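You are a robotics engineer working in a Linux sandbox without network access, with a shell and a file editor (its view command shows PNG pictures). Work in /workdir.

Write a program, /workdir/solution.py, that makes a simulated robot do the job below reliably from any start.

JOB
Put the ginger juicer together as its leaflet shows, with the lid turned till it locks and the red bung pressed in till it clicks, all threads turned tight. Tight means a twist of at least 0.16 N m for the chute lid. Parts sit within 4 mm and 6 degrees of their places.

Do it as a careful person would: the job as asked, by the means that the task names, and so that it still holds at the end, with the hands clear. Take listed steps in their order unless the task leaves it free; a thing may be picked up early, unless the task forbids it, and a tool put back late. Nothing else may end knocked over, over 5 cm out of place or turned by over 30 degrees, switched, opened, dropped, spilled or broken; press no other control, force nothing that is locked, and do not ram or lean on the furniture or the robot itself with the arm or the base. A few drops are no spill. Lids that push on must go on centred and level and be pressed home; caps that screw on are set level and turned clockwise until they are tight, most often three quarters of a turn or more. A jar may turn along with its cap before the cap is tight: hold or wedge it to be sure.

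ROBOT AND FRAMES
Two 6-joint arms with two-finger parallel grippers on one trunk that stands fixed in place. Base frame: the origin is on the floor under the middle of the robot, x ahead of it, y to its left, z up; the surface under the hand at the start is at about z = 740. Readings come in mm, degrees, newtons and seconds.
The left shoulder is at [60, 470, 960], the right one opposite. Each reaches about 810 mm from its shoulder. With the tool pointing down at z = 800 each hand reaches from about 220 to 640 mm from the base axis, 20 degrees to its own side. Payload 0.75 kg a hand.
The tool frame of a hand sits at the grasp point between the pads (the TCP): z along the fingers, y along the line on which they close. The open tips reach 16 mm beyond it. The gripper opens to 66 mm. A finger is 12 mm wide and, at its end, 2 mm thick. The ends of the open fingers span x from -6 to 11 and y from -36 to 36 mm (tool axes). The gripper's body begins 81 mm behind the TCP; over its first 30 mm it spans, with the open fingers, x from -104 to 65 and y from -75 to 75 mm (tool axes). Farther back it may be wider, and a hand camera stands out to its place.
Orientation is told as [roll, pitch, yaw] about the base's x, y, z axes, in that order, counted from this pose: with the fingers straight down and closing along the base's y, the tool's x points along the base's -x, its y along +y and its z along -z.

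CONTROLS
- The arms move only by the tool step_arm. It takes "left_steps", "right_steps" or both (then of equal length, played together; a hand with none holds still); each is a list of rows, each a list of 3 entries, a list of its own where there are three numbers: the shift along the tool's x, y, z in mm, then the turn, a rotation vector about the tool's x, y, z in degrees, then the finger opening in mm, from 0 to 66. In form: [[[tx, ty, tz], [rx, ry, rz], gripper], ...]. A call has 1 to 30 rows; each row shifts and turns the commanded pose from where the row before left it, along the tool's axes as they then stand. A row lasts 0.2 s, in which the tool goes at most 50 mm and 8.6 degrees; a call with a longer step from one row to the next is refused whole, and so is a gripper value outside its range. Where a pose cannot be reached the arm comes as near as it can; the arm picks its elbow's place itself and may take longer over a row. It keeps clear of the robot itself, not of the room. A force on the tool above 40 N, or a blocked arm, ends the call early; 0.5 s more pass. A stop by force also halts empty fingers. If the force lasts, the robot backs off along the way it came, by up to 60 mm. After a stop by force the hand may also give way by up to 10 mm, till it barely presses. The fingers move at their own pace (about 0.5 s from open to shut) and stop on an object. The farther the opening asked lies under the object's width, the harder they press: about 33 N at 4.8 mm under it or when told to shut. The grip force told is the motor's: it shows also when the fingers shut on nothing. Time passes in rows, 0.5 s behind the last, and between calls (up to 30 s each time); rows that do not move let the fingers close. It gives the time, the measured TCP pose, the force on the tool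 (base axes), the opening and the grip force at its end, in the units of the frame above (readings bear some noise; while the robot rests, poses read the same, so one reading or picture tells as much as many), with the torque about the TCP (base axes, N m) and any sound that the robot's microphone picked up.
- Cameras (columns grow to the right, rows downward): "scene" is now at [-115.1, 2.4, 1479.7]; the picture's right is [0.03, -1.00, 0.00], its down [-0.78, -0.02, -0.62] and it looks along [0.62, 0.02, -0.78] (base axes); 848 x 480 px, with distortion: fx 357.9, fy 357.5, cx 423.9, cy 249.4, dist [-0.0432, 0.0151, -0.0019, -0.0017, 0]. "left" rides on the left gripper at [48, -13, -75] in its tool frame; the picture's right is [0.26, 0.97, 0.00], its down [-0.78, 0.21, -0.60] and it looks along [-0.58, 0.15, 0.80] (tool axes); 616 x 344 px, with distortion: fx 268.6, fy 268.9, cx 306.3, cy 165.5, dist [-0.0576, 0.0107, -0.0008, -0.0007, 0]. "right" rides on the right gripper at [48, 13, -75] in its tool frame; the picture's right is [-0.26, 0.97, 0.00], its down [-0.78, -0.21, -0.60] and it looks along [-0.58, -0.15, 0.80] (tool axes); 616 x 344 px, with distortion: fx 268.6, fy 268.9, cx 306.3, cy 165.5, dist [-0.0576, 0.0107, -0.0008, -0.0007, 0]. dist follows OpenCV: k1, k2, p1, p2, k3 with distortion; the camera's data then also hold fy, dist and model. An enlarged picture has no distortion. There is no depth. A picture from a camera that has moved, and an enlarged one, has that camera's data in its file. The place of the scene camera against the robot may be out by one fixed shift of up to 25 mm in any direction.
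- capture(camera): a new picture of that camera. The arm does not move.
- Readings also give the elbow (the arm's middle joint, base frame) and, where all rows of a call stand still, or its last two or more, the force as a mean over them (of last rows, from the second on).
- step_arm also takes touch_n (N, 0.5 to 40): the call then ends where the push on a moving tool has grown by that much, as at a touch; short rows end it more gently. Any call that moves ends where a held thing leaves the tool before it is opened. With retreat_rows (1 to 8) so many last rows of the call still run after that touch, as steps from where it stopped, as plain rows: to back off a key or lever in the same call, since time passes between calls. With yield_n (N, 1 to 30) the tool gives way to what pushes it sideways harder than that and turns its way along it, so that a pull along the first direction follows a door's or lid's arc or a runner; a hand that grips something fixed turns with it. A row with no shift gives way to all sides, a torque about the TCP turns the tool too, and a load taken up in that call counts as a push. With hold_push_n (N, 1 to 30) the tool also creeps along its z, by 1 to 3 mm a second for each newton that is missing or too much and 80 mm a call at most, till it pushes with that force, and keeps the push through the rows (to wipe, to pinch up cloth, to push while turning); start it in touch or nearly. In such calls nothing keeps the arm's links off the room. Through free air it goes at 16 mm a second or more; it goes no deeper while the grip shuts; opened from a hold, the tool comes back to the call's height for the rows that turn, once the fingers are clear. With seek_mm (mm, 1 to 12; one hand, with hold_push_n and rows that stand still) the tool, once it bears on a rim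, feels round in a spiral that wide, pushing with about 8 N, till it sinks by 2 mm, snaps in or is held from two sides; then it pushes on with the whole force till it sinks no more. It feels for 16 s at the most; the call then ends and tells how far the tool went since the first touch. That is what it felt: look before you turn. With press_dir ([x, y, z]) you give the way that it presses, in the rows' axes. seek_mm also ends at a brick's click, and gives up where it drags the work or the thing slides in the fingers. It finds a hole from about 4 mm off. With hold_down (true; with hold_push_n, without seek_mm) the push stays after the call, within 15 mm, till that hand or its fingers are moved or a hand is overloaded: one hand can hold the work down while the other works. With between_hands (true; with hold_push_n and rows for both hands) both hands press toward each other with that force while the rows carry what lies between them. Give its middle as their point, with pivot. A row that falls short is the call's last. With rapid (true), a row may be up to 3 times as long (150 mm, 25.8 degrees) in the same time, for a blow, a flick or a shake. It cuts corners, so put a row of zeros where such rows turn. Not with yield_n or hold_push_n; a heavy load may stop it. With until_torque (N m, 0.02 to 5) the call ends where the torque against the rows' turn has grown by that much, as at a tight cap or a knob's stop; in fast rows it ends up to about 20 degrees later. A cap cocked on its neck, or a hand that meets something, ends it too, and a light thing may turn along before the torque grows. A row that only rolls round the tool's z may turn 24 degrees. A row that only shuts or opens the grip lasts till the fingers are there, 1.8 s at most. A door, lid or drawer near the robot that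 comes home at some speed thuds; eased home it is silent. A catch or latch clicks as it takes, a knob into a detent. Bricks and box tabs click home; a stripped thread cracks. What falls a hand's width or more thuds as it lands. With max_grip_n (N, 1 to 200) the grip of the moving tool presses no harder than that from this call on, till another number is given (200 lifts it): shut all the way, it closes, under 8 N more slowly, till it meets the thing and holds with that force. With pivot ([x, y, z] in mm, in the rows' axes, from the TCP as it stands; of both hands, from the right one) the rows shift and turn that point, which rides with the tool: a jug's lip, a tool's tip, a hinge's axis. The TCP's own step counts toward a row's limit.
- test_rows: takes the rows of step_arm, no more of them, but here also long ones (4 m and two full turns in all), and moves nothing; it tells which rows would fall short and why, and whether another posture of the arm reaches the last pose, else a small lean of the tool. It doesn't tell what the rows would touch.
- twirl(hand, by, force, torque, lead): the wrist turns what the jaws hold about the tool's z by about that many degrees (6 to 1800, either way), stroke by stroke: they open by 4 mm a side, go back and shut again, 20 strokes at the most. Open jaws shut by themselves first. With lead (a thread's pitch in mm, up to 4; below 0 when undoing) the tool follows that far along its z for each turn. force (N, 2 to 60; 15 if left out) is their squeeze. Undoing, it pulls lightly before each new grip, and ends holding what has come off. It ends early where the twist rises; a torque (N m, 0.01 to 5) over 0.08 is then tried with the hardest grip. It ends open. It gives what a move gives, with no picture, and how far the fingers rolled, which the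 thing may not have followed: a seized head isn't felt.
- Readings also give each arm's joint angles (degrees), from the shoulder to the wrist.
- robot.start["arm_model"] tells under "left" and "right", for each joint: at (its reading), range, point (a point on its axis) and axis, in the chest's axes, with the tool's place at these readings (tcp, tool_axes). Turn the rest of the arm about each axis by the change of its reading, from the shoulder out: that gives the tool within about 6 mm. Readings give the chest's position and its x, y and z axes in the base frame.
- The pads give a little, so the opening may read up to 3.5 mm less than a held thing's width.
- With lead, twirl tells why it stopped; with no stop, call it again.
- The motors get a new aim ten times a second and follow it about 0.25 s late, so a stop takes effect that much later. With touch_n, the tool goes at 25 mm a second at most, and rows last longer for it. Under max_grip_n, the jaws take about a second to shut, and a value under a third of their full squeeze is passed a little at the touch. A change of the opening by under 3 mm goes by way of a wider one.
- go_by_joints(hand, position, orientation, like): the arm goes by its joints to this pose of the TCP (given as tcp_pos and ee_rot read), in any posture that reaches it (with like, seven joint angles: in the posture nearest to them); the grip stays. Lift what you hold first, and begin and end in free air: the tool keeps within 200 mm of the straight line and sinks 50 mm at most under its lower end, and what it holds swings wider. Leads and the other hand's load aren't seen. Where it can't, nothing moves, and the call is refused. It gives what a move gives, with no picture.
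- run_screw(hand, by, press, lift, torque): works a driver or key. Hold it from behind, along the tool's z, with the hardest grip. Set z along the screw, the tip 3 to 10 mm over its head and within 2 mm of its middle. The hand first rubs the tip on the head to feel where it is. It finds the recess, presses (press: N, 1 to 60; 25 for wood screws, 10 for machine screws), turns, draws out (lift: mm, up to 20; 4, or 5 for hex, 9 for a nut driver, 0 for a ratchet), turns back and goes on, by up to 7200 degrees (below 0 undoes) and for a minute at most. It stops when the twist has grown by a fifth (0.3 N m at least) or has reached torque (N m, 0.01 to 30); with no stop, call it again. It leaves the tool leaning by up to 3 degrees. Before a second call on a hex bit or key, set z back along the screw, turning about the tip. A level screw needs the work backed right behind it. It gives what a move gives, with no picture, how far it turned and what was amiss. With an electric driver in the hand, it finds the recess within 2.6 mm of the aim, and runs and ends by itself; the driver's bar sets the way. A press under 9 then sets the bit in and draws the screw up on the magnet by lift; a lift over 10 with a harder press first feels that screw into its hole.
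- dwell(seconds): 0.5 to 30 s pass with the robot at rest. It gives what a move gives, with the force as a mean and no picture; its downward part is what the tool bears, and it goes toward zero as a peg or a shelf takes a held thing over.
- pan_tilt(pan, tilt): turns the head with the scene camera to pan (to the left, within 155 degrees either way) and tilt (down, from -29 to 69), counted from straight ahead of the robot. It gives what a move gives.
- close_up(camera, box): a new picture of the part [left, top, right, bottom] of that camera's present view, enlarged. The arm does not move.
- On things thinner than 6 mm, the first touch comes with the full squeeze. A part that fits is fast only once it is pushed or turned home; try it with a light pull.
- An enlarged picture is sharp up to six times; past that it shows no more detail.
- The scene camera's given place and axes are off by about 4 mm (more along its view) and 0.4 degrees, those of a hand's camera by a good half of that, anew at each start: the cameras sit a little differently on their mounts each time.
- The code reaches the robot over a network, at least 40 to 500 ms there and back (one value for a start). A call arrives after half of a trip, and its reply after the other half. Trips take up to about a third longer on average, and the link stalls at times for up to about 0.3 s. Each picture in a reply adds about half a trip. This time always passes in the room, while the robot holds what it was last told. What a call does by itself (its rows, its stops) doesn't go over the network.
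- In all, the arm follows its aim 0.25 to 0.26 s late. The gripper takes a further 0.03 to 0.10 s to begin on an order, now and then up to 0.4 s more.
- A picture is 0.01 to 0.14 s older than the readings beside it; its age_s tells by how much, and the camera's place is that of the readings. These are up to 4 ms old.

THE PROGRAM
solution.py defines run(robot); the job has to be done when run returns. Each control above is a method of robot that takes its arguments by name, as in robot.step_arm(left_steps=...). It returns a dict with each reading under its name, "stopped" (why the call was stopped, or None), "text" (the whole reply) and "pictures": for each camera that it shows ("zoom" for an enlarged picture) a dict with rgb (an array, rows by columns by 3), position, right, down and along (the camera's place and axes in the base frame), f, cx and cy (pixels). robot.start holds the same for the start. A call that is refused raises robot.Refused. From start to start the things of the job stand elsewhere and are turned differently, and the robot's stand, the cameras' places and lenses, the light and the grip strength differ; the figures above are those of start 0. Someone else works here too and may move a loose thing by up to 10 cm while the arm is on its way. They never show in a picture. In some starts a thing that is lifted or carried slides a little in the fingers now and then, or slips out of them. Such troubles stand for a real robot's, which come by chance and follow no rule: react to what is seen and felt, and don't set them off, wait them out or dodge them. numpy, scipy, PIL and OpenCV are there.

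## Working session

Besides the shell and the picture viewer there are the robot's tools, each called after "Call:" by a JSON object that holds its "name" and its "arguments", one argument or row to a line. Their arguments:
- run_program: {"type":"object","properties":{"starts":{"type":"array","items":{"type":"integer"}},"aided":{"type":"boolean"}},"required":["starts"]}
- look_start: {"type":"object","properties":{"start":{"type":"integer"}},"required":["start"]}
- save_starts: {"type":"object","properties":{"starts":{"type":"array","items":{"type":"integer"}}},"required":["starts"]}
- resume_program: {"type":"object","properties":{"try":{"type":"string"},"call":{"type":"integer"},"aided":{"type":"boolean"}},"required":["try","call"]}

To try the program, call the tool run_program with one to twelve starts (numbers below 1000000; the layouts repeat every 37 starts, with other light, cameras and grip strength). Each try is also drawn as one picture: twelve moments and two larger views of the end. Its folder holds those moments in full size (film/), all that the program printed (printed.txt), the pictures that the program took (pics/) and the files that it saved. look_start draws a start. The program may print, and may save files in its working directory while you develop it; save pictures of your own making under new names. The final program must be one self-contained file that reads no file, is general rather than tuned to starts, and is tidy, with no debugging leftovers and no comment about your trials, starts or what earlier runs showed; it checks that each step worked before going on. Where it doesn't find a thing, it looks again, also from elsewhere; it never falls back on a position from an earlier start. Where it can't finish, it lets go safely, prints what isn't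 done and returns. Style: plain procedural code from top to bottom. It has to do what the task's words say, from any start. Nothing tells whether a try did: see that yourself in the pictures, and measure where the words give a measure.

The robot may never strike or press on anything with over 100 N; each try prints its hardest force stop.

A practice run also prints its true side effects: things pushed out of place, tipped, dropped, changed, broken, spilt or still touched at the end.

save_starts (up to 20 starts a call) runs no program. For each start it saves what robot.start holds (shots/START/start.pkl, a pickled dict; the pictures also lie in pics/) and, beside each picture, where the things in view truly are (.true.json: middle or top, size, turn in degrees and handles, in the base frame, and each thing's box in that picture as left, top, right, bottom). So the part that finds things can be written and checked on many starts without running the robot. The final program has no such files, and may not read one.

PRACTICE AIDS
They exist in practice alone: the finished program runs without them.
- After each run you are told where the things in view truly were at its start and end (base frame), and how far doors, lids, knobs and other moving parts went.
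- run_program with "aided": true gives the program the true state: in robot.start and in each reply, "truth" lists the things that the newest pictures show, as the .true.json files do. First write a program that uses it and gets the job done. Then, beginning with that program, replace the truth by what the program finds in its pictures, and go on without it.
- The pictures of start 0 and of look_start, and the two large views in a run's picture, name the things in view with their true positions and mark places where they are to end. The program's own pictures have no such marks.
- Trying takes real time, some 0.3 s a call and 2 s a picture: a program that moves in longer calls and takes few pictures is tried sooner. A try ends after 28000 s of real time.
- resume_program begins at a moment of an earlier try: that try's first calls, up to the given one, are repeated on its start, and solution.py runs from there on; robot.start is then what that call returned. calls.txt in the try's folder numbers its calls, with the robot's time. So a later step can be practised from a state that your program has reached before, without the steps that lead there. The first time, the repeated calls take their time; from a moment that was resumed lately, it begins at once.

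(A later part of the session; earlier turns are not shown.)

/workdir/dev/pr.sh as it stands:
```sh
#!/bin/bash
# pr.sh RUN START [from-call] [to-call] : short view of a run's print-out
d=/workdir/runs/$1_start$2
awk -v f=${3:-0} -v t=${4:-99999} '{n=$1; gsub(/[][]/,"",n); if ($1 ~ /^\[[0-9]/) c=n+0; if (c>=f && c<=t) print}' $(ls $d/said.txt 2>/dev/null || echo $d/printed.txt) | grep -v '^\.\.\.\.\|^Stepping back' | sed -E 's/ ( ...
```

Call:
{"name": "run_program", "arguments": {
  "starts": [111,114,115,117,121,124,133,138,141,143,146,112],
  "aided": true
}}

```text
start 111: the program ran to its end; ended at 994 s after 472 calls; force stops 0; side effects: none; picture: runs/044_start111/film.png
truly, at the start (base frame, mm): juicer base middle [476.0, 58.0, 816.0], turned -177.0 degrees; juice cup middle [626.0, -222.0, 788.0], turned 3.0 degrees; froth sieve middle [320.0, -246.0, 764.0], turned 24.0 degrees; pulp cup middle [453.0, -217.0, 788.0], turned 36.0 degrees; juicing bowl middle [563.0, 306.0, 783.0], turned -169.0 degrees; wiper cage middle [353.0, 392.0, 772.0], turned 102.0 degrees; strainer screen middle [564.0, -71.0, 779.0], turned 175.0 degrees; juicer auger middle [359.0, 233.0, 780.0], turned 164.0 degrees; feed hopper middle [334.0, -126.0, 768.0], turned 143.0 degrees; ginger pusher middle [426.0, -60.0, 791.0], turned -14.0 degrees; spout bung middle [356.0, -342.0, 769.0], turned -91.0 degrees; chute lid middle [450.0, -417.0, 775.0], turned 62.0 degrees; bung holder middle [356.0, -342.0, 759.0], turned -91.0 degrees; juicer prep board middle [479.0, -20.0, 746.0], turned -91.0 degrees
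truly, at the end (base frame, mm): juicer base middle [476.0, 58.0, 816.0], turned -177.0 degrees; juice cup middle [576.0, 65.0, 798.0], turned 66.0 degrees; froth sieve middle [576.0, 66.0, 832.0], turned 137.0 degrees; pulp cup middle [378.0, 56.0, 798.0], turned 80.0 degrees; juicing bowl middle [479.0, 51.0, 883.0], turned -179.0 degrees; wiper cage middle [479.0, 61.0, 882.0], turned -9.0 degrees; strainer screen middle [478.0, 60.0, 884.0], turned -130.0 degrees; feed hopper middle [478.0, 62.0, 957.0], turned 164.0 degrees; ginger pusher middle [478.0, 62.0, 956.0], turned -42.0 degrees; spout bung middle [555.0, 62.0, 889.0], turned 10.0 degrees; chute lid middle [478.0, 61.0, 931.0], turned -49.0 degrees; bung holder middle [356.0, -342.0, 759.0], turned -91.0 degrees
Stepping back: the strainer is not in the hand
The juicer is put together.
['heard: snap']

start 114: the program ran to its end; ended at 1043 s after 605 calls; force stops 0; side effects: none; picture: runs/044_start114/film.png
truly, at the start (base frame, mm): juicer base middle [584.0, 78.0, 816.0], turned 70.0 degrees; juice cup middle [471.0, -243.0, 788.0], turned -24.0 degrees; froth sieve middle [419.0, -112.0, 764.0], turned 70.0 degrees; pulp cup middle [425.0, 83.0, 788.0], turned 175.0 degrees; juicing bowl middle [628.0, 411.0, 783.0], turned -60.0 degrees; wiper cage middle [474.0, 475.0, 774.0], turned 100.0 degrees; strainer screen middle [322.0, 228.0, 779.0], turned 12.0 degrees; juicer auger middle [292.0, 327.0, 773.0], turned 88.0 degrees; feed hopper middle [422.0, 176.0, 768.0], turned -18.0 degrees; ginger pusher middle [335.0, -339.0, 760.0], turned -4.0 degrees; spout bung middle [365.0, -245.0, 769.0], turned -90.0 degrees; chute lid middle [594.0, -299.0, 778.0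], turned 104.0 degrees; bung holder middle [365.0, -245.0, 759.0], turned -90.0 degrees; juicer prep board middle [480.0, 80.0, 746.0], turned -90.0 degrees
truly, at the end (base frame, mm): juicer base middle [584.0, 78.0, 816.0], turned 70.0 degrees; juice cup middle [552.0, -15.0, 798.0], turned 73.0 degrees; froth sieve middle [552.0, -15.0, 832.0], turned 134.0 degrees; pulp cup middle [619.0, 170.0, 798.0], turned -165.0 degrees; juicing bowl middle [575.0, 79.0, 883.0], turned 70.0 degrees; wiper cage middle [585.0, 77.0, 882.0], turned -5.0 degrees; strainer screen middle [585.0, 76.0, 884.0], turned 106.0 degrees; feed hopper middle [585.0, 78.0, 957.0], turned 57.0 degrees; ginger pusher middle [584.0, 77.0, 956.0], turned 92.0 degrees; spout bung middle [559.0, 5.0, 889.0], turned 11.0 degrees; chute lid middle [585.0, 77.0, 931.0], turned -111.0 degrees
Stepping back: the bung has not stayed where it was put
Stepping back: no hand can take the bung to its place
Stepping back: the bung has not stayed where it was put
Stepping back: the bung is not between the fingers
Stepping back: the bung is not in the spout
Stepping back: the bung is not in the spout
The juicer is put together.
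['heard: snap']

start 115: the program ran to its end; ended at 1196 s after 456 calls; force stops 0; side effects: none; picture: runs/044_start115/film.png
truly, at the start (base frame, mm): juicer base middle [600.0, 48.0, 816.0], turned -117.0 degrees; juice cup middle [640.0, -157.0, 788.0], turned -89.0 degrees; froth sieve middle [375.0, -165.0, 764.0], turned 1.0 degrees; pulp cup middle [554.0, -212.0, 788.0], turned 30.0 degrees; juicing bowl middle [628.0, 311.0, 783.0], turned -89.0 degrees; wiper cage middle [492.0, 450.0, 772.0], turned -58.0 degrees; strainer screen middle [404.0, 143.0, 779.0], turned 29.0 degrees; juicer auger middle [480.0, 316.0, 780.0], turned 158.0 degrees; feed hopper middle [392.0, -48.0, 768.0], turned 176.0 degrees; ginger pusher middle [391.0, -383.0, 760.0], turned -8.0 degrees; spout bung middle [416.0, -283.0, 769.0], turned -89.0 degrees; chute lid middle [519.0, -349.0, 776.0], turned 142.0 degrees; bung holder middle [416.0, -283.0, 759.0], turned -89.0 degrees; juicer prep board middle [527.0, 44.0, 746.0], turned -89.0 degrees
truly, at the end (base frame, mm): juicer base middle [600.0, 48.0, 816.0], turned -117.0 degrees; juice cup middle [643.0, 138.0, 798.0], turned -69.0 degrees; froth sieve middle [375.0, -165.0, 764.0], turned 1.0 degrees; pulp cup middle [554.0, -213.0, 788.0], turned 29.0 degrees; juicing bowl middle [628.0, 311.0, 783.0], turned -89.0 degrees; wiper cage middle [492.0, 450.0, 772.0], turned -58.0 degrees; strainer screen middle [404.0, 143.0, 779.0], turned 29.0 degrees; juicer auger middle [480.0, 316.0, 780.0], turned 158.0 degrees; feed hopper middle [392.0, -48.0, 768.0], turned 176.0 degrees; ginger pusher middle [391.0, -383.0, 760.0], turned -8.0 degrees; spout bung middle [416.0,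 -283.0, 769.0], turned -89.0 degrees; chute lid middle [519.0, -349.0, 776.0], turned 142.0 degrees
Stepping back: a move was stopped: stopped in row 13 (right hand): the held thing left the tool; the commanded pose is now the measured one
Stepping back: the juice cup is not where it was
Stepping back: the auger is not where it was
Stepping back: the juice cup is not between the fingers
Stepping back: the pulp cup is not where it was
Stepping back: the pulp cup is not where it was
Stepping back: the pulp cup is not where it was
Stepping back: the pulp cup is not where it was
Stepping back: the pulp cup is not where it was
Stepping back: the pulp cup is not where it was
Stepping back: the pulp cup is not where it was
Stepping back: the pulp cup is not where it was
Stepping back: the pulp cup is not where it was
Not done: mount the pulp cup, mount the sieve, mount the bowl, mount the bung, fasten the bung, mount the cage, mount the strainer, mount the auger, mount the lid, fasten the lid, mount the hopper, mount the pusher
['heard: thud']

start 117: the program ran to its end; ended at 809 s after 490 calls; force stops 0; side effects: none; picture: runs/044_start117/film.png
truly, at the start (base frame, mm): juicer base middle [572.0, -50.0, 816.0], turned -118.0 degrees; juice cup middle [323.0, 1.0, 788.0], turned -65.0 degrees; froth sieve middle [326.0, -252.0, 764.0], turned -88.0 degrees; pulp cup middle [450.0, -298.0, 788.0], turned 123.0 degrees; juicing bowl middle [631.0, 315.0, 783.0], turned -169.0 degrees; wiper cage middle [453.0, 365.0, 777.0], turned 52.0 degrees; strainer screen middle [333.0, 129.0, 779.0], turned -121.0 degrees; juicer auger middle [435.0, 144.0, 780.0], turned -31.0 degrees; feed hopper middle [371.0, -162.0, 768.0], turned -166.0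 degrees; ginger pusher middle [342.0, -438.0, 760.0], turned 4.0 degrees; spout bung middle [364.0, -335.0, 769.0], turned -90.0 degrees; chute lid middle [552.0, -422.0, 773.0], turned -155.0 degrees; bung holder middle [364.0, -335.0, 759.0], turned -90.0 degrees; juicer prep board middle [477.0, -10.0, 746.0], turned -90.0 degrees
truly, at the end (base frame, mm): juicer base middle [572.0, -50.0, 816.0], turned -118.0 degrees; juice cup middle [616.0, 40.0, 798.0], turned -13.0 degrees; froth sieve middle [615.0, 39.0, 832.0], turned 106.0 degrees; pulp cup middle [525.0, -136.0, 798.0], turned 43.0 degrees; juicing bowl middle [579.0, -52.0, 883.0], turned -117.0 degrees; wiper cage middle [569.0, -49.0, 882.0], turned 47.0 degrees; strainer screen middle [569.0, -49.0, 884.0], turned -159.0 degrees; juicer auger middle [570.0, -49.0, 885.0], turned -55.0 degrees; feed hopper middle [571.0, -48.0, 957.0], turned -68.0 degrees; ginger pusher middle [572.0, -49.0, 956.0], turned 150.0 degrees; spout bung middle [605.0, 20.0, 889.0], turned -41.0 degrees; chute lid middle [570.0, -49.0, 931.0], turned 138.0 degrees; bung holder middle [364.0, -336.0, 759.0], turned -90.0 degrees
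Stepping back: the juice cup is not where it was
Stepping back: a move was stopped: stopped in row 8 (right hand): the held thing left the tool; the commanded pose is now the measured one
The juicer is put together.
['heard: snap']

start 121: the program ran to its end; ended at 922 s after 499 calls; force stops 1, the hardest at 40 N; side effects: none; picture: runs/044_start121/film.png
truly, at the start (base frame, mm): juicer base middle [493.0, 30.0, 816.0], turned -90.0 degrees; juice cup middle [660.0, -168.0, 768.0], turned 84.0 degrees; froth sieve middle [299.0, -156.0, 764.0], turned 160.0 degrees; pulp cup middle [394.0, -193.0, 788.0], turned 180.0 degrees; juicing bowl middle [551.0, 296.0, 783.0], turned -45.0 degrees; wiper cage middle [296.0, 142.0, 777.0], turned -138.0 degrees; strainer screen middle [344.0, 24.0, 779.0], turned 100.0 degrees; juicer auger middle [245.0, 368.0, 774.0], turned 153.0 degrees; feed hopper middle [424.0, -385.0, 756.0], turned -109.0 degrees; ginger pusher middle [301.0, -67.0, 791.0], turned 23.0 degrees; spout bung middle [315.0, -295.0, 769.0], turned -90.0 degrees; chute lid middle [522.0, -260.0, 778.0], turned -5.0 degrees; juicer prep board middle [430.0, 30.0, 746.0], turned -90.0 degrees; bung holder middle [315.0, -295.0, 759.0], turned -90.0 degrees
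truly, at the end (base frame, mm): juicer base middle [493.0, 30.0, 816.0], turned -90.0 degrees; juice cup middle [491.0, 129.0, 798.0], turned 100.0 degrees; froth sieve middle [490.0, 128.0, 832.0], turned 165.0 degrees; pulp cup middle [491.0, -68.0, 798.0], turned 108.0 degrees; juicing bowl middle [499.0, 32.0, 883.0], turned -91.0 degrees; wiper cage middle [487.0, 32.0, 882.0], turned 123.0 degrees; strainer screen middle [488.0, 31.0, 884.0], turned 112.0 degrees; feed hopper middle [488.0, 32.0, 957.0], turned 20.0 degrees; ginger pusher middle [488.0, 31.0, 956.0], turned 86.0 degrees; spout bung middle [490.0, 108.0, 889.0], turned 175.0 degrees; chute lid middle [489.0, 31.0, 931.0], turned -104.0 degrees; bung holder middle [316.0, -297.0, 759.0], turned -90.0 degrees
Stepping back: the fingers do not get round the juice cup
Stepping back: the juice cup is not between the fingers
Stepping back: the pulp cup is not where it was
The juicer is put together.
['heard: snap']

start 124: the program ran to its end; ended at 864 s after 488 calls; force stops 0; side effects: none; picture: runs/044_start124/film.png
truly, at the start (base frame, mm): juicer base middle [543.0, 154.0, 816.0], turned -91.0 degrees; juice cup middle [667.0, 106.0, 783.0], turned 79.0 degrees; froth sieve middle [325.0, -82.0, 764.0], turned -170.0 degrees; pulp cup middle [455.0, -188.0, 788.0], turned -23.0 degrees; juicing bowl middle [519.0, 494.0, 783.0], turned 32.0 degrees; wiper cage middle [411.0, 336.0, 777.0], turned 176.0 degrees; strainer screen middle [408.0, 202.0, 779.0], turned 158.0 degrees; juicer auger middle [340.0, 525.0, 780.0], turned 64.0 degrees; feed hopper middle [377.0, 103.0, 768.0], turned -111.0 degrees; ginger pusher middle [431.0, 24.0, 791.0], turned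 -158.0 degrees; spout bung middle [360.0, -168.0, 769.0], turned -91.0 degrees; chute lid middle [581.0, -133.0, 778.0], turned -154.0 degrees; bung holder middle [360.0, -168.0, 759.0], turned -91.0 degrees; juicer prep board middle [481.0, 155.0, 746.0], turned -91.0 degrees
truly, at the end (base frame, mm): juicer base middle [548.0, 259.0, 816.0], turned -92.0 degrees; juice cup middle [549.0, 357.0, 798.0], turned 94.0 degrees; froth sieve middle [549.0, 356.0, 832.0], turned -117.0 degrees; pulp cup middle [543.0, 160.0, 798.0], turned 126.0 degrees; juicing bowl middle [556.0, 261.0, 883.0], turned -93.0 degrees; wiper cage middle [545.0, 260.0, 882.0], turned -97.0 degrees; strainer screen middle [544.0, 260.0, 884.0], turned -50.0 degrees; feed hopper middle [546.0, 260.0, 957.0], turned -65.0 degrees; ginger pusher middle [546.0, 259.0, 956.0], turned -124.0 degrees; spout bung middle [551.0, 337.0, 889.0], turned -57.0 degrees; chute lid middle [546.0, 261.0, 931.0], turned 94.0 degrees
Stepping back: the pulp cup is not where it was
The juicer is put together.
['heard: snap']

start 133: the program ran to its end; ended at 1026 s after 437 calls; force stops 2, the hardest at 40 N; side effects: none; picture: runs/044_start133/film.png
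truly, at the start (base frame, mm): juicer base middle [492.0, 30.0, 816.0], turned -90.0 degrees; juice cup middle [341.0, -98.0, 788.0], turned 22.0 degrees; froth sieve middle [332.0, -226.0, 764.0], turned 29.0 degrees; pulp cup middle [389.0, -334.0, 788.0], turned -47.0 degrees; juicing bowl middle [548.0, 277.0, 783.0], turned -23.0 degrees; wiper cage middle [349.0, 182.0, 777.0], turned 114.0 degrees; strainer screen middle [347.0, 59.0, 779.0], turned 38.0 degrees; juicer auger middle [373.0, 436.0, 773.0], turned -168.0 degrees; ginger pusher middle [622.0, -112.0, 779.0], turned 94.0 degrees; spout bung middle [315.0, -295.0, 769.0], turned -90.0 degrees; chute lid middle [498.0, -316.0, 778.0], turned 83.0 degrees; juicer prep board middle [430.0, 30.0, 746.0], turned -90.0 degrees; bung holder middle [315.0, -295.0, 759.0], turned -90.0 degrees
truly, at the end (base frame, mm): juicer base middle [492.0, -43.0, 816.0], turned -78.0 degrees; juice cup middle [470.0, 53.0, 798.0], turned 49.0 degrees; froth sieve middle [470.0, 52.0, 832.0], turned 131.0 degrees; pulp cup middle [511.0, -140.0, 798.0], turned -111.0 degrees; juicing bowl middle [498.0, -40.0, 883.0], turned -79.0 degrees; wiper cage middle [487.0, -44.0, 882.0], turned -168.0 degrees; strainer screen middle [488.0, -44.0, 884.0], turned 17.0 degrees; juicer auger middle [489.0, -44.0, 885.0], turned 41.0 degrees; feed hopper middle [488.0, -43.0, 957.0], turned -123.0 degrees; ginger pusher middle [487.0, -42.0, 956.0], turned 81.0 degrees; spout bung middle [474.0, 32.0, 889.0], turned 132.0 degrees; chute lid middle [488.0, -43.0, 931.0], turned -41.0 degrees; bung holder middle [317.0, -307.0, 759.0], turned -90.0 degrees
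Stepping back: the auger is not where it was
The juicer is put together.
['heard: snap']

start 138: the program ran to its end; ended at 931 s after 467 calls; force stops 0; side effects: none; picture: runs/044_start138/film.png
truly, at the start (base frame, mm): juicer base middle [525.0, -48.0, 816.0], turned -172.0 degrees; juice cup middle [676.0, -184.0, 768.0], turned 103.0 degrees; froth sieve middle [316.0, 4.0, 764.0], turned 48.0 degrees; pulp cup middle [473.0, -267.0, 788.0], turned 108.0 degrees; juicing bowl middle [560.0, 147.0, 783.0], turned 109.0 degrees; wiper cage middle [426.0, 236.0, 777.0], turned -89.0 degrees; strainer screen middle [317.0, 116.0, 779.0], turned 118.0 degrees; juicer auger middle [335.0, 325.0, 773.0], turned 60.0 degrees; feed hopper middle [390.0, -224.0, 768.0], turned -90.0 degrees; ginger pusher middle [448.0, -450.0, 791.0], turned -3.0 degrees; spout bung middle [356.0, -406.0, 769.0], turned -89.0 degrees; chute lid middle [550.0, -456.0, 778.0], turned -163.0 degrees; juicer prep board middle [466.0, -79.0, 746.0], turned -89.0 degrees; bung holder middle [356.0, -406.0, 759.0], turned -89.0 degrees
truly, at the end (base frame, mm): juicer base middle [525.0, -48.0, 816.0], turned -172.0 degrees; juice cup middle [622.0, -32.0, 798.0], turned 72.0 degrees; froth sieve middle [621.0, -33.0, 832.0], turned 136.0 degrees; pulp cup middle [427.0, -58.0, 798.0], turned -144.0 degrees; juicing bowl middle [527.0, -57.0, 883.0], turned -172.0 degrees; wiper cage middle [524.0, -47.0, 882.0], turned -10.0 degrees; strainer screen middle [524.0, -46.0, 884.0], turned 96.0 degrees; juicer auger middle [524.0, -46.0, 885.0], turned -51.0 degrees; feed hopper middle [524.0, -47.0, 957.0], turned -173.0 degrees; ginger pusher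 middle [524.0, -47.0, 956.0], turned -50.0 degrees; spout bung middle [601.0, -36.0, 889.0], turned 9.0 degrees; chute lid middle [525.0, -47.0, 931.0], turned 144.0 degrees; bung holder middle [355.0, -406.0, 759.0], turned -89.0 degrees
Stepping back: a straight move is out of reach
Stepping back: a pose is out of reach
Stepping back: the bowl is not where it was
The juicer is put together.
['heard: snap']

start 141: the program ran to its end; ended at 781 s after 382 calls; force stops 0; side effects: none; picture: runs/044_start141/film.png
truly, at the start (base frame, mm): juicer base middle [491.0, 133.0, 816.0], turned -91.0 degrees; juice cup middle [619.0, 112.0, 782.0], turned -97.0 degrees; froth sieve middle [298.0, -1.0, 764.0], turned 63.0 degrees; pulp cup middle [284.0, -276.0, 781.0], turned 6.0 degrees; juicing bowl middle [558.0, 454.0, 783.0], turned 77.0 degrees; wiper cage middle [416.0, 500.0, 777.0], turned -38.0 degrees; strainer screen middle [308.0, 257.0, 779.0], turned -2.0 degrees; juicer auger middle [443.0, 312.0, 780.0], turned 6.0 degrees; feed hopper middle [331.0, 131.0, 768.0], turned 135.0 degrees; ginger pusher middle [420.0, -121.0, 791.0], turned 60.0 degrees; spout bung middle [307.0, -188.0, 769.0], turned -91.0 degrees; chute lid middle [513.0, -284.0, 773.0], turned -49.0 degrees; bung holder middle [307.0, -188.0, 759.0], turned -91.0 degrees; juicer prep board middle [429.0, 135.0, 746.0], turned -91.0 degrees
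truly, at the end (base frame, mm): juicer base middle [491.0, 133.0, 816.0], turned -91.0 degrees; juice cup middle [492.0, 232.0, 798.0], turned -123.0 degrees; froth sieve middle [492.0, 231.0, 832.0], turned 129.0 degrees; pulp cup middle [487.0, 35.0, 798.0], turned -139.0 degrees; juicing bowl middle [498.0, 136.0, 883.0], turned -92.0 degrees; wiper cage middle [489.0, 135.0, 882.0], turned -82.0 degrees; strainer screen middle [489.0, 134.0, 884.0], turned -75.0 degrees; feed hopper middle [489.0, 135.0, 957.0], turned 74.0 degrees; ginger pusher middle [489.0, 135.0, 956.0], turned 83.0 degrees; spout bung middle [491.0, 212.0, 889.0], turned -128.0 degrees; chute lid middle [489.0, 135.0, 931.0], turned -97.0 degrees
Stepping back: the sieve is not where it was
The juicer is put together.
['heard: snap']

start 143: the program ran to its end; ended at 991 s after 514 calls; force stops 0; side effects: none; picture: runs/044_start143/film.png
truly, at the start (base frame, mm): juicer base middle [540.0, -32.0, 816.0], turned -90.0 degrees; juice cup middle [429.0, -342.0, 788.0], turned -10.0 degrees; froth sieve middle [341.0, 68.0, 764.0], turned 169.0 degrees; pulp cup middle [371.0, -54.0, 788.0], turned -126.0 degrees; juicing bowl middle [609.0, 251.0, 783.0], turned 114.0 degrees; wiper cage middle [447.0, 343.0, 777.0], turned -48.0 degrees; strainer screen middle [444.0, 169.0, 779.0], turned -90.0 degrees; juicer auger middle [289.0, 308.0, 773.0], turned -99.0 degrees; feed hopper middle [377.0, -238.0, 768.0], turned 70.0 degrees; ginger pusher middle [682.0, -171.0, 760.0], turned 87.0 degrees; spout bung middle [360.0, -356.0, 769.0], turned -90.0 degrees; chute lid middle [585.0, -443.0, 773.0], turned -178.0 degrees; juicer prep board middle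 [477.0, -32.0, 746.0], turned -90.0 degrees; bung holder middle [360.0, -356.0, 759.0], turned -90.0 degrees
truly, at the end (base frame, mm): juicer base middle [540.0, -32.0, 816.0], turned -90.0 degrees; juice cup middle [539.0, 67.0, 798.0], turned -13.0 degrees; froth sieve middle [539.0, 67.0, 832.0], turned -50.0 degrees; pulp cup middle [538.0, -131.0, 798.0], turned -146.0 degrees; juicing bowl middle [546.0, -30.0, 883.0], turned -92.0 degrees; wiper cage middle [536.0, -31.0, 882.0], turned -134.0 degrees; strainer screen middle [536.0, -31.0, 884.0], turned -128.0 degrees; juicer auger middle [537.0, -32.0, 885.0], turned 39.0 degrees; feed hopper middle [536.0, -32.0, 957.0], turned -25.0 degrees; ginger pusher middle [536.0, -32.0, 956.0], turned 93.0 degrees; spout bung middle [538.0, 46.0, 889.0], turned -77.0 degrees; chute lid middle [536.0, -31.0, 931.0], turned -24.0 degrees; bung holder middle [360.0, -356.0, 759.0], turned -90.0 degrees
Stepping back: a move was stopped: stopped in row 9 (left hand): the held thing left the tool; the commanded pose is now the measured one
Stepping back: the strainer is not in the hand
The juicer is put together.
['heard: snap']

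start 146: the program ran to its end; ended at 761 s after 413 calls; force stops 0; side effects: none; picture: runs/044_start146/film.png
truly, at the start (base frame, mm): juicer base middle [544.0, 106.0, 816.0], turned -10.0 degrees; juice cup middle [671.0, -105.0, 782.0], turned 171.0 degrees; froth sieve middle [572.0, -368.0, 752.0], turned -23.0 degrees; pulp cup middle [453.0, -246.0, 788.0], turned 29.0 degrees; juicing bowl middle [592.0, 312.0, 783.0], turned -91.0 degrees; wiper cage middle [368.0, 388.0, 777.0], turned -132.0 degrees; strainer screen middle [332.0, 157.0, 779.0], turned 101.0 degrees; juicer auger middle [476.0, 256.0, 780.0], turned 175.0 degrees; feed hopper middle [478.0, -27.0, 768.0], turned 111.0 degrees; ginger pusher middle [470.0, -376.0, 760.0], turned 142.0 degrees; spout bung middle [358.0, -273.0, 769.0], turned -91.0 degrees; chute lid middle [470.0, -135.0, 778.0], turned -92.0 degrees; bung holder middle [358.0, -273.0, 759.0], turned -91.0 degrees; juicer prep board middle [481.0, 49.0, 746.0], turned -91.0 degrees
truly, at the end (base frame, mm): juicer base middle [544.0, 106.0, 816.0], turned -10.0 degrees; juice cup middle [446.0, 120.0, 798.0], turned -178.0 degrees; froth sieve middle [447.0, 120.0, 832.0], turned 93.0 degrees; pulp cup middle [641.0, 87.0, 798.0], turned 76.0 degrees; juicing bowl middle [543.0, 114.0, 883.0], turned -10.0 degrees; wiper cage middle [543.0, 105.0, 882.0], turned -86.0 degrees; strainer screen middle [542.0, 104.0, 884.0], turned -156.0 degrees; juicer auger middle [543.0, 103.0, 885.0], turned 171.0 degrees; feed hopper middle [542.0, 103.0, 957.0], turned 118.0 degrees; ginger pusher middle [542.0, 102.0, 956.0], turned -131.0 degrees; spout bung middle [467.0, 118.0, 889.0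], turned 7.0 degrees; chute lid middle [542.0, 104.0, 931.0], turned 118.0 degrees
Stepping back: the auger is not where it was
The juicer is put together.
['heard: snap']

start 112: the program ran to its end; ended at 728 s after 386 calls; force stops 0; side effects: none; picture: runs/044_start112/film.png
truly, at the start (base frame, mm): juicer base middle [543.0, -70.0, 816.0], turned -90.0 degrees; juice cup middle [507.0, -495.0, 776.0], turned -22.0 degrees; froth sieve middle [329.0, -67.0, 764.0], turned 126.0 degrees; pulp cup middle [397.0, -221.0, 788.0], turned -98.0 degrees; juicing bowl middle [597.0, 254.0, 783.0], turned 82.0 degrees; wiper cage middle [404.0, 330.0, 773.0], turned 69.0 degrees; strainer screen middle [365.0, 52.0, 779.0], turned 146.0 degrees; juicer auger middle [417.0, -59.0, 780.0], turned -70.0 degrees; feed hopper middle [341.0, -311.0, 768.0], turned 130.0 degrees; ginger pusher middle [631.0, -261.0, 791.0], turned 123.0 degrees; spout bung middle [365.0, -395.0, 769.0], turned -90.0 degrees; chute lid middle [580.0, -385.0, 778.0], turned -90.0 degrees; bung holder middle [365.0, -395.0, 759.0], turned -90.0 degrees; juicer prep board middle [480.0, -70.0, 746.0], turned -90.0 degrees
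truly, at the end (base frame, mm): juicer base middle [543.0, -70.0, 816.0], turned -90.0 degrees; juice cup middle [541.0, 29.0, 798.0], turned 90.0 degrees; froth sieve middle [540.0, 29.0, 832.0], turned 157.0 degrees; pulp cup middle [540.0, -170.0, 798.0], turned -173.0 degrees; juicing bowl middle [549.0, -68.0, 883.0], turned -91.0 degrees; wiper cage middle [539.0, -68.0, 882.0], turned -62.0 degrees; strainer screen middle [539.0, -69.0, 884.0], turned 125.0 degrees; juicer auger middle [539.0, -70.0, 885.0], turned -90.0 degrees; feed hopper middle [540.0, -69.0, 957.0], turned -130.0 degrees; ginger pusher middle [540.0, -69.0, 956.0], turned 88.0 degrees; spout bung middle [541.0, 8.0, 889.0], turned 135.0 degrees; chute lid middle [540.0, -69.0, 931.0], turned 40.0 degrees; bung holder middle [365.0, -395.0, 759.0], turned -90.0 degrees
The juicer is put together.
['heard: snap']
```

```bash
cd /workdir; bash dev/pr.sh 044 115 0 260 | grep -v "nudge\|miss\|juicer \[\|board \[" | cut -c1-230
```

```text
[10] STEP take_bearings [] 33
[12] look l lid=0.68/107 pulp =0.61/188 sieve=0.64/188 auger=0.21/127 holde=0.51/83 all=0.74/2224 shift [4.2 -7.2 -1.8 -1.7 3.1 -0.7] 
[12] STEP take_bearings [] 35
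[16] look r all=0.90/1786 shift [2.9 -13.7 1.2 -2.5 -0.9 0.1] 
[16] STEP fetch ['juice cup'] 36
[19] look l auger=0.37/160 all=0.64/386 shift [3.4 1. 0.2 -0.1 1.2 -0.4] 
[22] look r all=0.86/715 shift [0.8 2.2 -1.5 -0. 0.7 -0.1] 
[25] look l auger=0.29/52 all=0.72/1248 shift [-2.9 0.8 1.5 -0.9 1.3 0.2] 
[25] STEP fetch ['auger'] 65
[25] STEP move_part ['juice cup'] 68
[25] PLAN juice cup right (0, 58, 56.8, 1) tilt 22 cost 2.7 relay [401. 46. 752.] 1.0
[29] look r lid=0.66/139 all=0.87/740 shift [-0. -1. -0.2 -0.2 0.4 -0.2] juice cup: e [0.1 -1.7 -0.] tilt 0.0/0 foot 752.0
[32] look r lid=0.64/76 all=0.92/613 shift [0.2 0.3 -0. -0. 0. 0.1] juice cup: e [0.2 -1.7 0.] tilt 0.0/0 foot 752.0
[35] width 54.2
[37] look r lid=0.65/43 all=0.90/431 shift [0.2 0.3 -0.1 -0. 0.1 0.1] juice cup: e [0.3 -0.7 -0.3] tilt 0.4/0 foot 780.0
[38] TROUBLE a move was stopped: stopped in row 13 (right hand): the held thing left the tool; the commanded pose is now the measured one ['heard: thud', 'stopped in row 13 (right hand): the held thing left the tool; the
[40] look r juice=0.58/133 strai=0.40/189 all=0.67/380 shift [-0.8 -0.4 0.6 0.2 -0.1 0.1] juice cup: e [-61.6 164.1 158.2] tilt 13.3/90 foot 741.0
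[41] hold 0.0 (0.5818333823019576, 133)
[49] gone strainer
[49] STEP move_part ['juice cup'] 80
[49] PLAN juice cup right (0, 24, 56.8, -1) tilt -123 cost 7.6 relay [389. -2. 780.] 0.0
[53] look r pulp =0.63/278 all=0.80/1542 shift [0. 1.7 -0.1 -0.1 -0.4 0.] juice cup: e [0.6 -2.1 -0.9] tilt 90.1/90 foot 741.0
[53] refit juice cup [(58, 0.77, ([633. , -291.7, 780.2]), 90.1), (56, 0.88, ([628.3, -219. , 780.1]), 89.6)]
[54] look r all=0.82/840 shift [-0. 0.1 -0. 0. -0. -0.] juice cup: e [0.6 -2.1 -0.9] tilt 90.2/90 foot 741.0
[57] look r all=0.86/803 shift [-0. 0.1 -0.1 -0.1 -0. -0.] juice cup: e [0.8 -1.9 -0.8] tilt 90.0/90 foot 741.0
[59] width 55.0
[61] look r all=0.85/443 shift [0. 0.5 -0.2 -0. -0.1 0.] juice cup: e [1.3 -0.6 -0.3] tilt 90.0/90 foot 769.0
[63] look r auger=0.45/96 all=0.76/291 shift [-0.8 -1.1 -1.1 -0.4 -0.1 0.] juice cup: e [1.4 -1.5 0.5] tilt 90.1/90 foot 759.0
[65] look r bowl=0.69/80 auger=0.54/78 all=0.73/366 shift [-0.4 -0.4 -0. -0. 0. -0.] juice cup: e [1.1 -1.7 0.4] tilt 89.9/90 foot 747.0
[69] look r auger=0.60/69 all=0.79/410 shift [-0. -0.1 0.1 0. -0. -0.] juice cup: e [0.8 -1.4 0.9] tilt 89.6/90 foot 740.0
[73] look r auger=0.50/156 all=0.84/1349 shift [-0.1 0.4 0. -0.1 -0. 0.1] juice cup: e [1.1 -0.4 -0.2] tilt 89.8/90 foot 740.0
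[73] refit juice cup [(68, 0.82, ([389. , -1.1, 780.6]), 89.8), (54, 0.82, ([389. , -1.1, 780.6]), 89.8)]
[73] STEP move_part ['juice cup'] 95
[73] PLAN juice cup left (0, 58, 56.8, 1) tilt 62 cost 4.6 relay [401. 34. 752.] 1.0
[77] look l board=0.54/73 sieve=0.66/180 all=0.81/1369 shift [-0.4 -0.2 0.3 0.4 -0.2 0.1] juice cup: e [1.1 -0.4 -0.2] tilt 90.0/90 foot 740.0
[77] refit juice cup [(74, 0.78, ([388.9, -1.1, 780.8]), 90.0), (63, 0.76, ([389.7, 71.4, 780.]), 89.1)]
[78] look l board=0.64/37 sieve=0.66/180 all=0.79/760 shift [0.1 -0. 0.1 -0. -0. -0.] juice cup: e [1.1 -0.3 -0.1] tilt 90.2/90 foot 740.0
[81] look l board=0.67/33 sieve=0.69/175 juice=0.68/140 all=0.77/692 shift [0.4 -0.1 -0.2 0. 0. -0.] juice cup: e [1. -0.5 0.1] tilt 89.6/90 foot 740.0
[84] width 54.2
[86] look l board=0.63/27 juice=0.50/187 strai=0.69/46 all=0.81/251 shift [-0.5 -0.6 0.1 0.1 0. 0.1] juice cup: e [-0.4 -1.3 0.5] tilt 88.8/91 foot 768.0
[89] look l board=0.46/64 juice=0.60/307 all=0.86/713 shift [0. 0. -0. 0. 0. 0.] juice cup: e [-0.1 -0.7 1.1] tilt 88.9/91 foot 768.0
[89] held [0.6, 0.56, 0.56, 0.38, 0.17, 0.24, 0.56, 0.55, 0.53, 0.25, 0.22, 0.57, 0.53, 0.54, 0.23, 0.18]
[90] look l board=0.52/25 juice=0.51/188 all=0.81/244 shift [-0. 0.2 -0. -0. -0. -0.] juice cup: e [0.2 -1.1 0.7] tilt 89.0/91 foot 769.0
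[93] look l juice=0.52/189 all=0.87/498 shift [0.6 -0.3 -0.4 0. -0.5 0.4] juice cup: e [0.2 -0.1 -0.6] tilt 1.3/180 foot 772.0
[96] look l juice=0.54/255 all=0.91/873 shift [-0. 0.1 -0.1 0. 0. 0.] juice cup: e [-0. 0.3 -0.2] tilt 1.3/180 foot 771.0
[96] held [0.54, 0.5, 0.49, 0.32, 0.25, 0.22, 0.51, 0.49, 0.49, 0.24, 0.2, 0.5, 0.49, 0.49, 0.15, 0.17]
[97] look l juice=0.54/189 all=0.88/494 shift [-0.1 -0. 0.1 0. -0. 0.] juice cup: e [-0. 0.4 -0.6] tilt 1.3/180 foot 771.0
[99] look l juice=0.54/189 all=0.88/420 shift [-0. -0.1 0. 0. -0. 0.] juice cup: e [0.2 0.2 -0.6] tilt 0.2/179 foot 758.0
[102] look l juice=0.53/250 all=0.91/782 shift [0.1 0. -0. -0. 0. 0.] juice cup: e [0.6 0. -0.9] tilt 0.2/179 foot 758.0
[102] held [0.52, 0.48, 0.48, 0.48, 0.33, 0.27, 0.49, 0.5, 0.39, 0.3, 0.25, 0.49, 0.49, 0.49, 0.12, 0.09]
[103] look l juice=0.57/189 all=0.89/418 shift [-0. -0. 0. 0. -0. 0.] juice cup: e [0.7 -0.2 -1.] tilt 0.2/179 foot 758.0
[106] look l juice=0.57/189 all=0.89/383 shift [0. 0. 0.3 0. -0. 0.] juice cup: e [-0.1 0.1 -0.4] tilt 0.1/179 foot 752.0
[110] look l juice=0.45/225 all=0.78/1015 shift [-0.1 -0.2 -0.2 -0.2 0.1 -0.1] juice cup: e [0.2 -0.2 -0.] tilt 0.0/180 foot 752.0
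[110] refit juice cup [(17, 0.58, ([401.6, 33. , 751.2]), 1.3), (13, 0.57, ([401.6, 33. , 751.1]), 1.3)]
[110] STEP move_part ['juice cup'] 104
[110] PLAN juice cup left (0, 58, 56.8, 1) tilt 30 cost 0.6 
[113] look l juice=0.36/166 all=0.70/610 shift [-0.1 0.2 -0. 0.1 -0.1 0.2] juice cup: e [1.4 -0.1 -0.8] tilt 1.3/180 foot 752.0
[113] refit juice cup [(-5, 0.48, ([405. , 45.2, 753.2]), 11.1), (-17, 0.4, ([410. , 34.6, 752.]), 8.3), (-2, 0.49, ([409.5, 33.4, 751.5]), 7.7), (-2, 0.49, ([405.5, 44.2, 752.9]), 10.4), (7, 0.54, ([380.9, 31.1, 753.4])
[113] TROUBLE the juice cup is not where it was ['taken']
[123] gone pulp cup
[123] STEP move_part ['juice cup'] 112
[123] PLAN juice cup left (0, 24, 56.8, -1) tilt -118 cost 6.8 relay [449. 34. 780.] 0.0
[127] look l all=0.84/968 shift [0.4 -0.2 -0.3 -0. -0.1 0.1] juice cup: e [0.9 -0. 0.1] tilt 179.6/180 foot 752.0
[127] refit juice cup [(71, 0.86, ([400.9, 33.5, 824.1]), 179.6), (14, 0.58, ([401.6, 33. , 751.1]), 1.4)]
[128] look l all=0.80/748 shift [-0.1 -0. -0.1 0. -0. 0.] juice cup: e [0.9 -0.1 0.] tilt 179.6/180 foot 752.0
[130] look l all=0.86/710 shift [0. -0. 0.5 0. -0.1 0.] juice cup: e [0.8 -0.1 -0.1] tilt 179.6/180 foot 752.0
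[133] width 54.2
[135] look l all=0.87/474 shift [-0.1 -0.2 -0.5 0. -0. 0.] juice cup: e [0.3 0.2 0.6] tilt 179.7/180 foot 781.0
[138] look l all=0.78/322 shift [-0.1 0.3 0.2 -0.1 -0. -0.1] juice cup: e [1.2 0.3 0.2] tilt 90.2/91 foot 764.0
[140] look l all=0.79/300 shift [0.1 0.2 0.3 0. -0. -0.] juice cup: e [1.2 0.5 -0.1] tilt 90.4/91 foot 748.0
[143] look l all=0.75/284 shift [0. 0.4 0.1 0. 0.1 -0.] juice cup: e [1.5 0.7 -0.1] tilt 89.6/90 foot 741.0
[147] look l board=0.61/45 all=0.91/1437 shift [-0.6 -0.6 0.1 0.1 0. 0.1] juice cup: e [0.5 0.4 0.7] tilt 89.8/90 foot 740.0
[147] refit juice cup [(131, 0.96, ([448.5, 30.9, 780.6]), 89.8), (101, 0.94, ([448.5, 30.9, 780.6]), 89.8)]
[147] STEP move_part ['juice cup'] 126
[147] PLAN juice cup left (0, 58, 56.8, 1) tilt 37 cost 1.3 
[151] look l board=0.65/46 auger=0.25/80 all=0.80/1734 shift [0.3 0.5 -0.7 0.2 -0. 0.2] juice cup: e [0.4 0.4 0.6] tilt 89.7/90 foot 740.0
[151] refit juice cup [(23, 0.98, ([447.5, 31. , 781.1]), 92.2), (22, 0.96, ([374.9, 30.1, 780.9]), 90.3)]
[152] look l auger=0.27/80 all=0.75/1379 shift [-0. 0. 0. -0. -0. 0.] juice cup: e [-0.5 0.7 -0.3] tilt 92.2/90 foot 740.0
[152] TROUBLE the auger is not where it was ['taken']
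[163] gone juice cup
[163] STEP move_part ['juice cup'] 133
[163] PLAN juice cup left (-26.9, 67, 3.0, 1) tilt 37 cost 2.9 
[167] look l board=0.66/44 bowl=0.68/294 auger=0.20/51 all=0.77/1574 shift [0.5 0. -0.5 0. -0. 0.] juice cup: e [0.6 0.4 0.6] tilt 89.9/90 foot 740.0
[167] refit juice cup [(56, 0.91, ([448.7, 31. , 780.5]), 89.9), (34, 0.85, ([375.4, 30.5, 780.5]), 89.9)]
[168] look l auger=0.22/51 all=0.74/1320 shift [0.1 0.1 0. 0. -0. -0.] juice cup: e [0.8 0.5 0.5] tilt 89.9/90 foot 740.0
[170] look l base=0.67/313 auger=0.06/40 all=0.73/975 shift [-0. 0.1 0.1 0. -0.1 0.] juice cup: e [1.1 0.4 0.4] tilt 90.0/90 foot 740.0
[173] width 0.0
[173] TROUBLE the juice cup is not between the fingers []
[184] STEP move_part ['juice cup'] 138
[186] look l all=0.84/576 shift [-0. -0.3 -0.2 -0. -0. 0.] 
[186] PLAN juice cup left (0, 58, 56.8, 1) tilt 37 cost 2.8 
[189] look l board=0.49/17 bowl=0.67/260 all=0.82/1483 shift [0.4 0.1 -0.1 0. 0.1 0.] juice cup: e [0.9 0.4 -0.1] tilt 89.9/90 foot 741.0
[189] refit juice cup [(41, 0.97, ([453.8, 34.9, 780.7]), 89.9), (26, 0.93, ([383.4, 55. , 780.7]), 90.0)]
[190] look l bowl=0.63/257 all=0.77/1184 shift [0.1 -0.1 0. 0. -0. -0.] juice cup: e [1. 0.5 -0.2] tilt 89.9/90 foot 741.0
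[192] look l base=0.64/418 hoppe=0.66/56 all=0.75/938 shift [0.3 0.2 0.1 -0. 0. -0.] juice cup: e [0.7 0.7 -0.1] tilt 89.9/90 foot 741.0
[196] width 55.4
[198] look l all=0.83/446 shift [-0.2 -0.2 0.1 0.1 0.2 0.] juice cup: e [0.6 -0.4 0.2] tilt 89.3/90 foot 769.0
[202] look l bowl=0.64/215 hoppe=0.45/17 all=0.78/1289 shift [-0.3 0.2 0.1 0. -0.1 0.2] juice cup: e [1. 0.2 0.3] tilt 0.4/0 foot 788.0
[205] look l bowl=0.60/180 all=0.78/1175 shift [0. -0.1 -0. -0. -0. 0.1] juice cup: e [1.1 -0.2 1.] tilt 0.4/0 foot 775.0
[211] look l base=0.59/156 bowl=0.61/53 all=0.59/211 shift [-0.2 0.4 0.4 -0.1 -0.1 0.2] juice cup: e [1.4 -0.5 0.3] tilt 0.3/0 foot 762.0
[215] look l board=0.67/17 hoppe=0.55/75 all=0.83/1814 shift [0.4 0.1 -0.5 -0.1 0.2 -0.1] juice cup: e [1.6 -0.7 -0.1] tilt 0.2/0 foot 762.0
[215] refit juice cup [(126, 0.96, ([643.6, 126.6, 762.3]), 0.1), (101, 0.96, ([643.6, 126.6, 762.3]), 0.1)]
[215] seated? juice cup [-0.47 0.57 0.83] 0.07581775581661138
[215] STEP move_part ['pulp cup'] 144
[218] look r all=0.88/644 shift [-1.1 0.8 -0.1 0. 0.1 -0.1] juice cup: e [1.6 -0.7 0.3] tilt 0.1/0 foot 762.0
[221] look l lid=0.54/216 bung=0.67/67 sieve=0.69/83 holde=0.69/41 all=0.77/1576 shift [0.5 -0.2 -0.1 -0.1 0.2 -0.1] juice cup: e [1.6 -0.7 0.3] tilt 0.1/0 foot 762.0
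[224] look l base=0.63/166 strai=0.62/243 auger=0.24/156 all=0.66/1350 shift [-0. -0.3 0.2 -0.1 0.1 -0.1] juice cup: e [1.6 -0.7 0.3] tilt 0.1/0 foot 762.0
[226] look l bowl=0.63/31 all=0.83/732 shift [-0.3 -0.3 -0.4 -0.3 0. -0.] juice cup: e [1.6 -0.7 0.3] tilt 0.1/0 foot 762.0
[228] look l base=0.69/98 strai=0.65/244 auger=0.25/160 all=0.67/973 shift [-0.4 0. -0.5 -0. 0.1 -0.] juice cup: e [1.6 -0.7 0.3] tilt 0.1/0 foot 762.0
[231] look r board=0.66/57 all=0.84/827 shift [-1.2 0.7 0. -0.1 -0.1 -0.2] 
[234] look r all=0.89/444 shift [-0.5 -0.1 -0.1 -0.1 0.2 0.1] 
[234] PLAN pulp cup right (0, 58, 56.8, 1) tilt 22 cost 0.3 
[236] look r pulp =0.39/166 all=0.64/341 shift [0.1 0.6 -0.7 -0.2 -0.1 -0.1] pulp cup: e [-335.9 19.1 -12.] tilt 0.0/0 foot 752.0
[236] refit pulp cup [(-7, 0.46, ([226.7, -215.3, 741.9]), 8.8), (-2, 0.48, ([227.5, -215.1, 729.8]), 11.4), (-6, 0.45, ([226.7, -215.4, 734.7]), 9.2), (-10, 0.44, ([209.4, -207.6, 747.1]), 7.0), (-13, 0.4, ([227.2, -201
[236] TROUBLE the pulp cup is not where it was ['taken']
[246] STEP move_part ['pulp cup'] 170
[248] look r all=0.88/635 shift [-0.1 0.5 0.2 -0. -0. -0.] 
[252] look l lid=0.53/213 bung=0.64/67 all=0.77/1584 shift [0.4 -0.3 0. -0.1 0.1 -0.1] 
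[255] look l base=0.64/166 strai=0.62/243 auger=0.24/156 all=0.66/1347 shift [-0.1 0. 0.4 -0.1 0.1 -0.1] 
[257] look l bowl=0.64/32 all=0.81/727 shift [-0.2 -0.3 -0.4 -0.3 0. -0.1] 
[259] look l base=0.69/99 strai=0.63/244 auger=0.20/160 all=0.65/975 shift [-0.3 0.1 -0.3 -0. 0.1 -0.1] 
[259] PLAN pulp cup left (0, 24, 56.8, -1) tilt -123 cost 5.8 relay [389. 70. 780.] 0.0
```

```bash
cd /workdir; grep -a "SURVEY\|gone" runs/044_start115/said.txt | cut -c1-200 | head -20; ls runs/044_start115 | grep survey | head -20 | tr '\n' ' '
```

```text
[10] SURVEY missing [] fix [ 0.93 10.71] auger:e19
[19] SURVEY missing ['strainer'] fix [ 0.93 10.71] auger:e19
[22] SURVEY missing ['strainer'] fix [ 0.93 10.71] auger:e19
[25] SURVEY missing [] fix [ 0.93 10.71] auger:e19 strainer:e139
[49] gone strainer
[49] SURVEY missing [] fix [ 0.93 10.71] auger:e19
[123] gone pulp cup
[123] SURVEY missing [] fix [ 0.93 10.71] auger:e19
[163] gone juice cup
[163] SURVEY missing [] fix [ 0.93 10.71] auger:e19
[184] SURVEY missing [] fix [ 0.93 10.71] auger:e19
[186] SURVEY missing [] fix [ 0.93 10.71] auger:e19
[218] SURVEY missing ['pulp cup'] fix [ 0.93 10.71] auger:e19
[221] SURVEY missing ['pulp cup'] fix [ 0.93 10.71] auger:e19
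[224] SURVEY missing ['pulp cup'] fix [ 0.93 10.71] auger:e19
[226] SURVEY missing ['pulp cup'] fix [ 0.93 10.71] auger:e19
[228] SURVEY missing ['pulp cup'] fix [ 0.93 10.71] auger:e19
[231] SURVEY missing ['pulp cup'] fix [ 0.93 10.71] auger:e19
[234] SURVEY missing [] fix [ 0.93 10.71] auger:e19 pulp cup:e333
[246] SURVEY missing [] fix [ 0.93 10.71] auger:e19
survey010.jpg survey019.jpg survey022.jpg survey025.jpg survey049.jpg survey123.jpg survey163.jpg survey184.jpg survey186.jpg survey218.jpg survey221.jpg survey224.jpg survey226.jpg survey228.jpg survey231.jpg survey234.jpg survey246.jpg survey248.jpg survey252.jpg survey255.jpg 
```

View /workdir/runs/044_start115/survey123.jpg

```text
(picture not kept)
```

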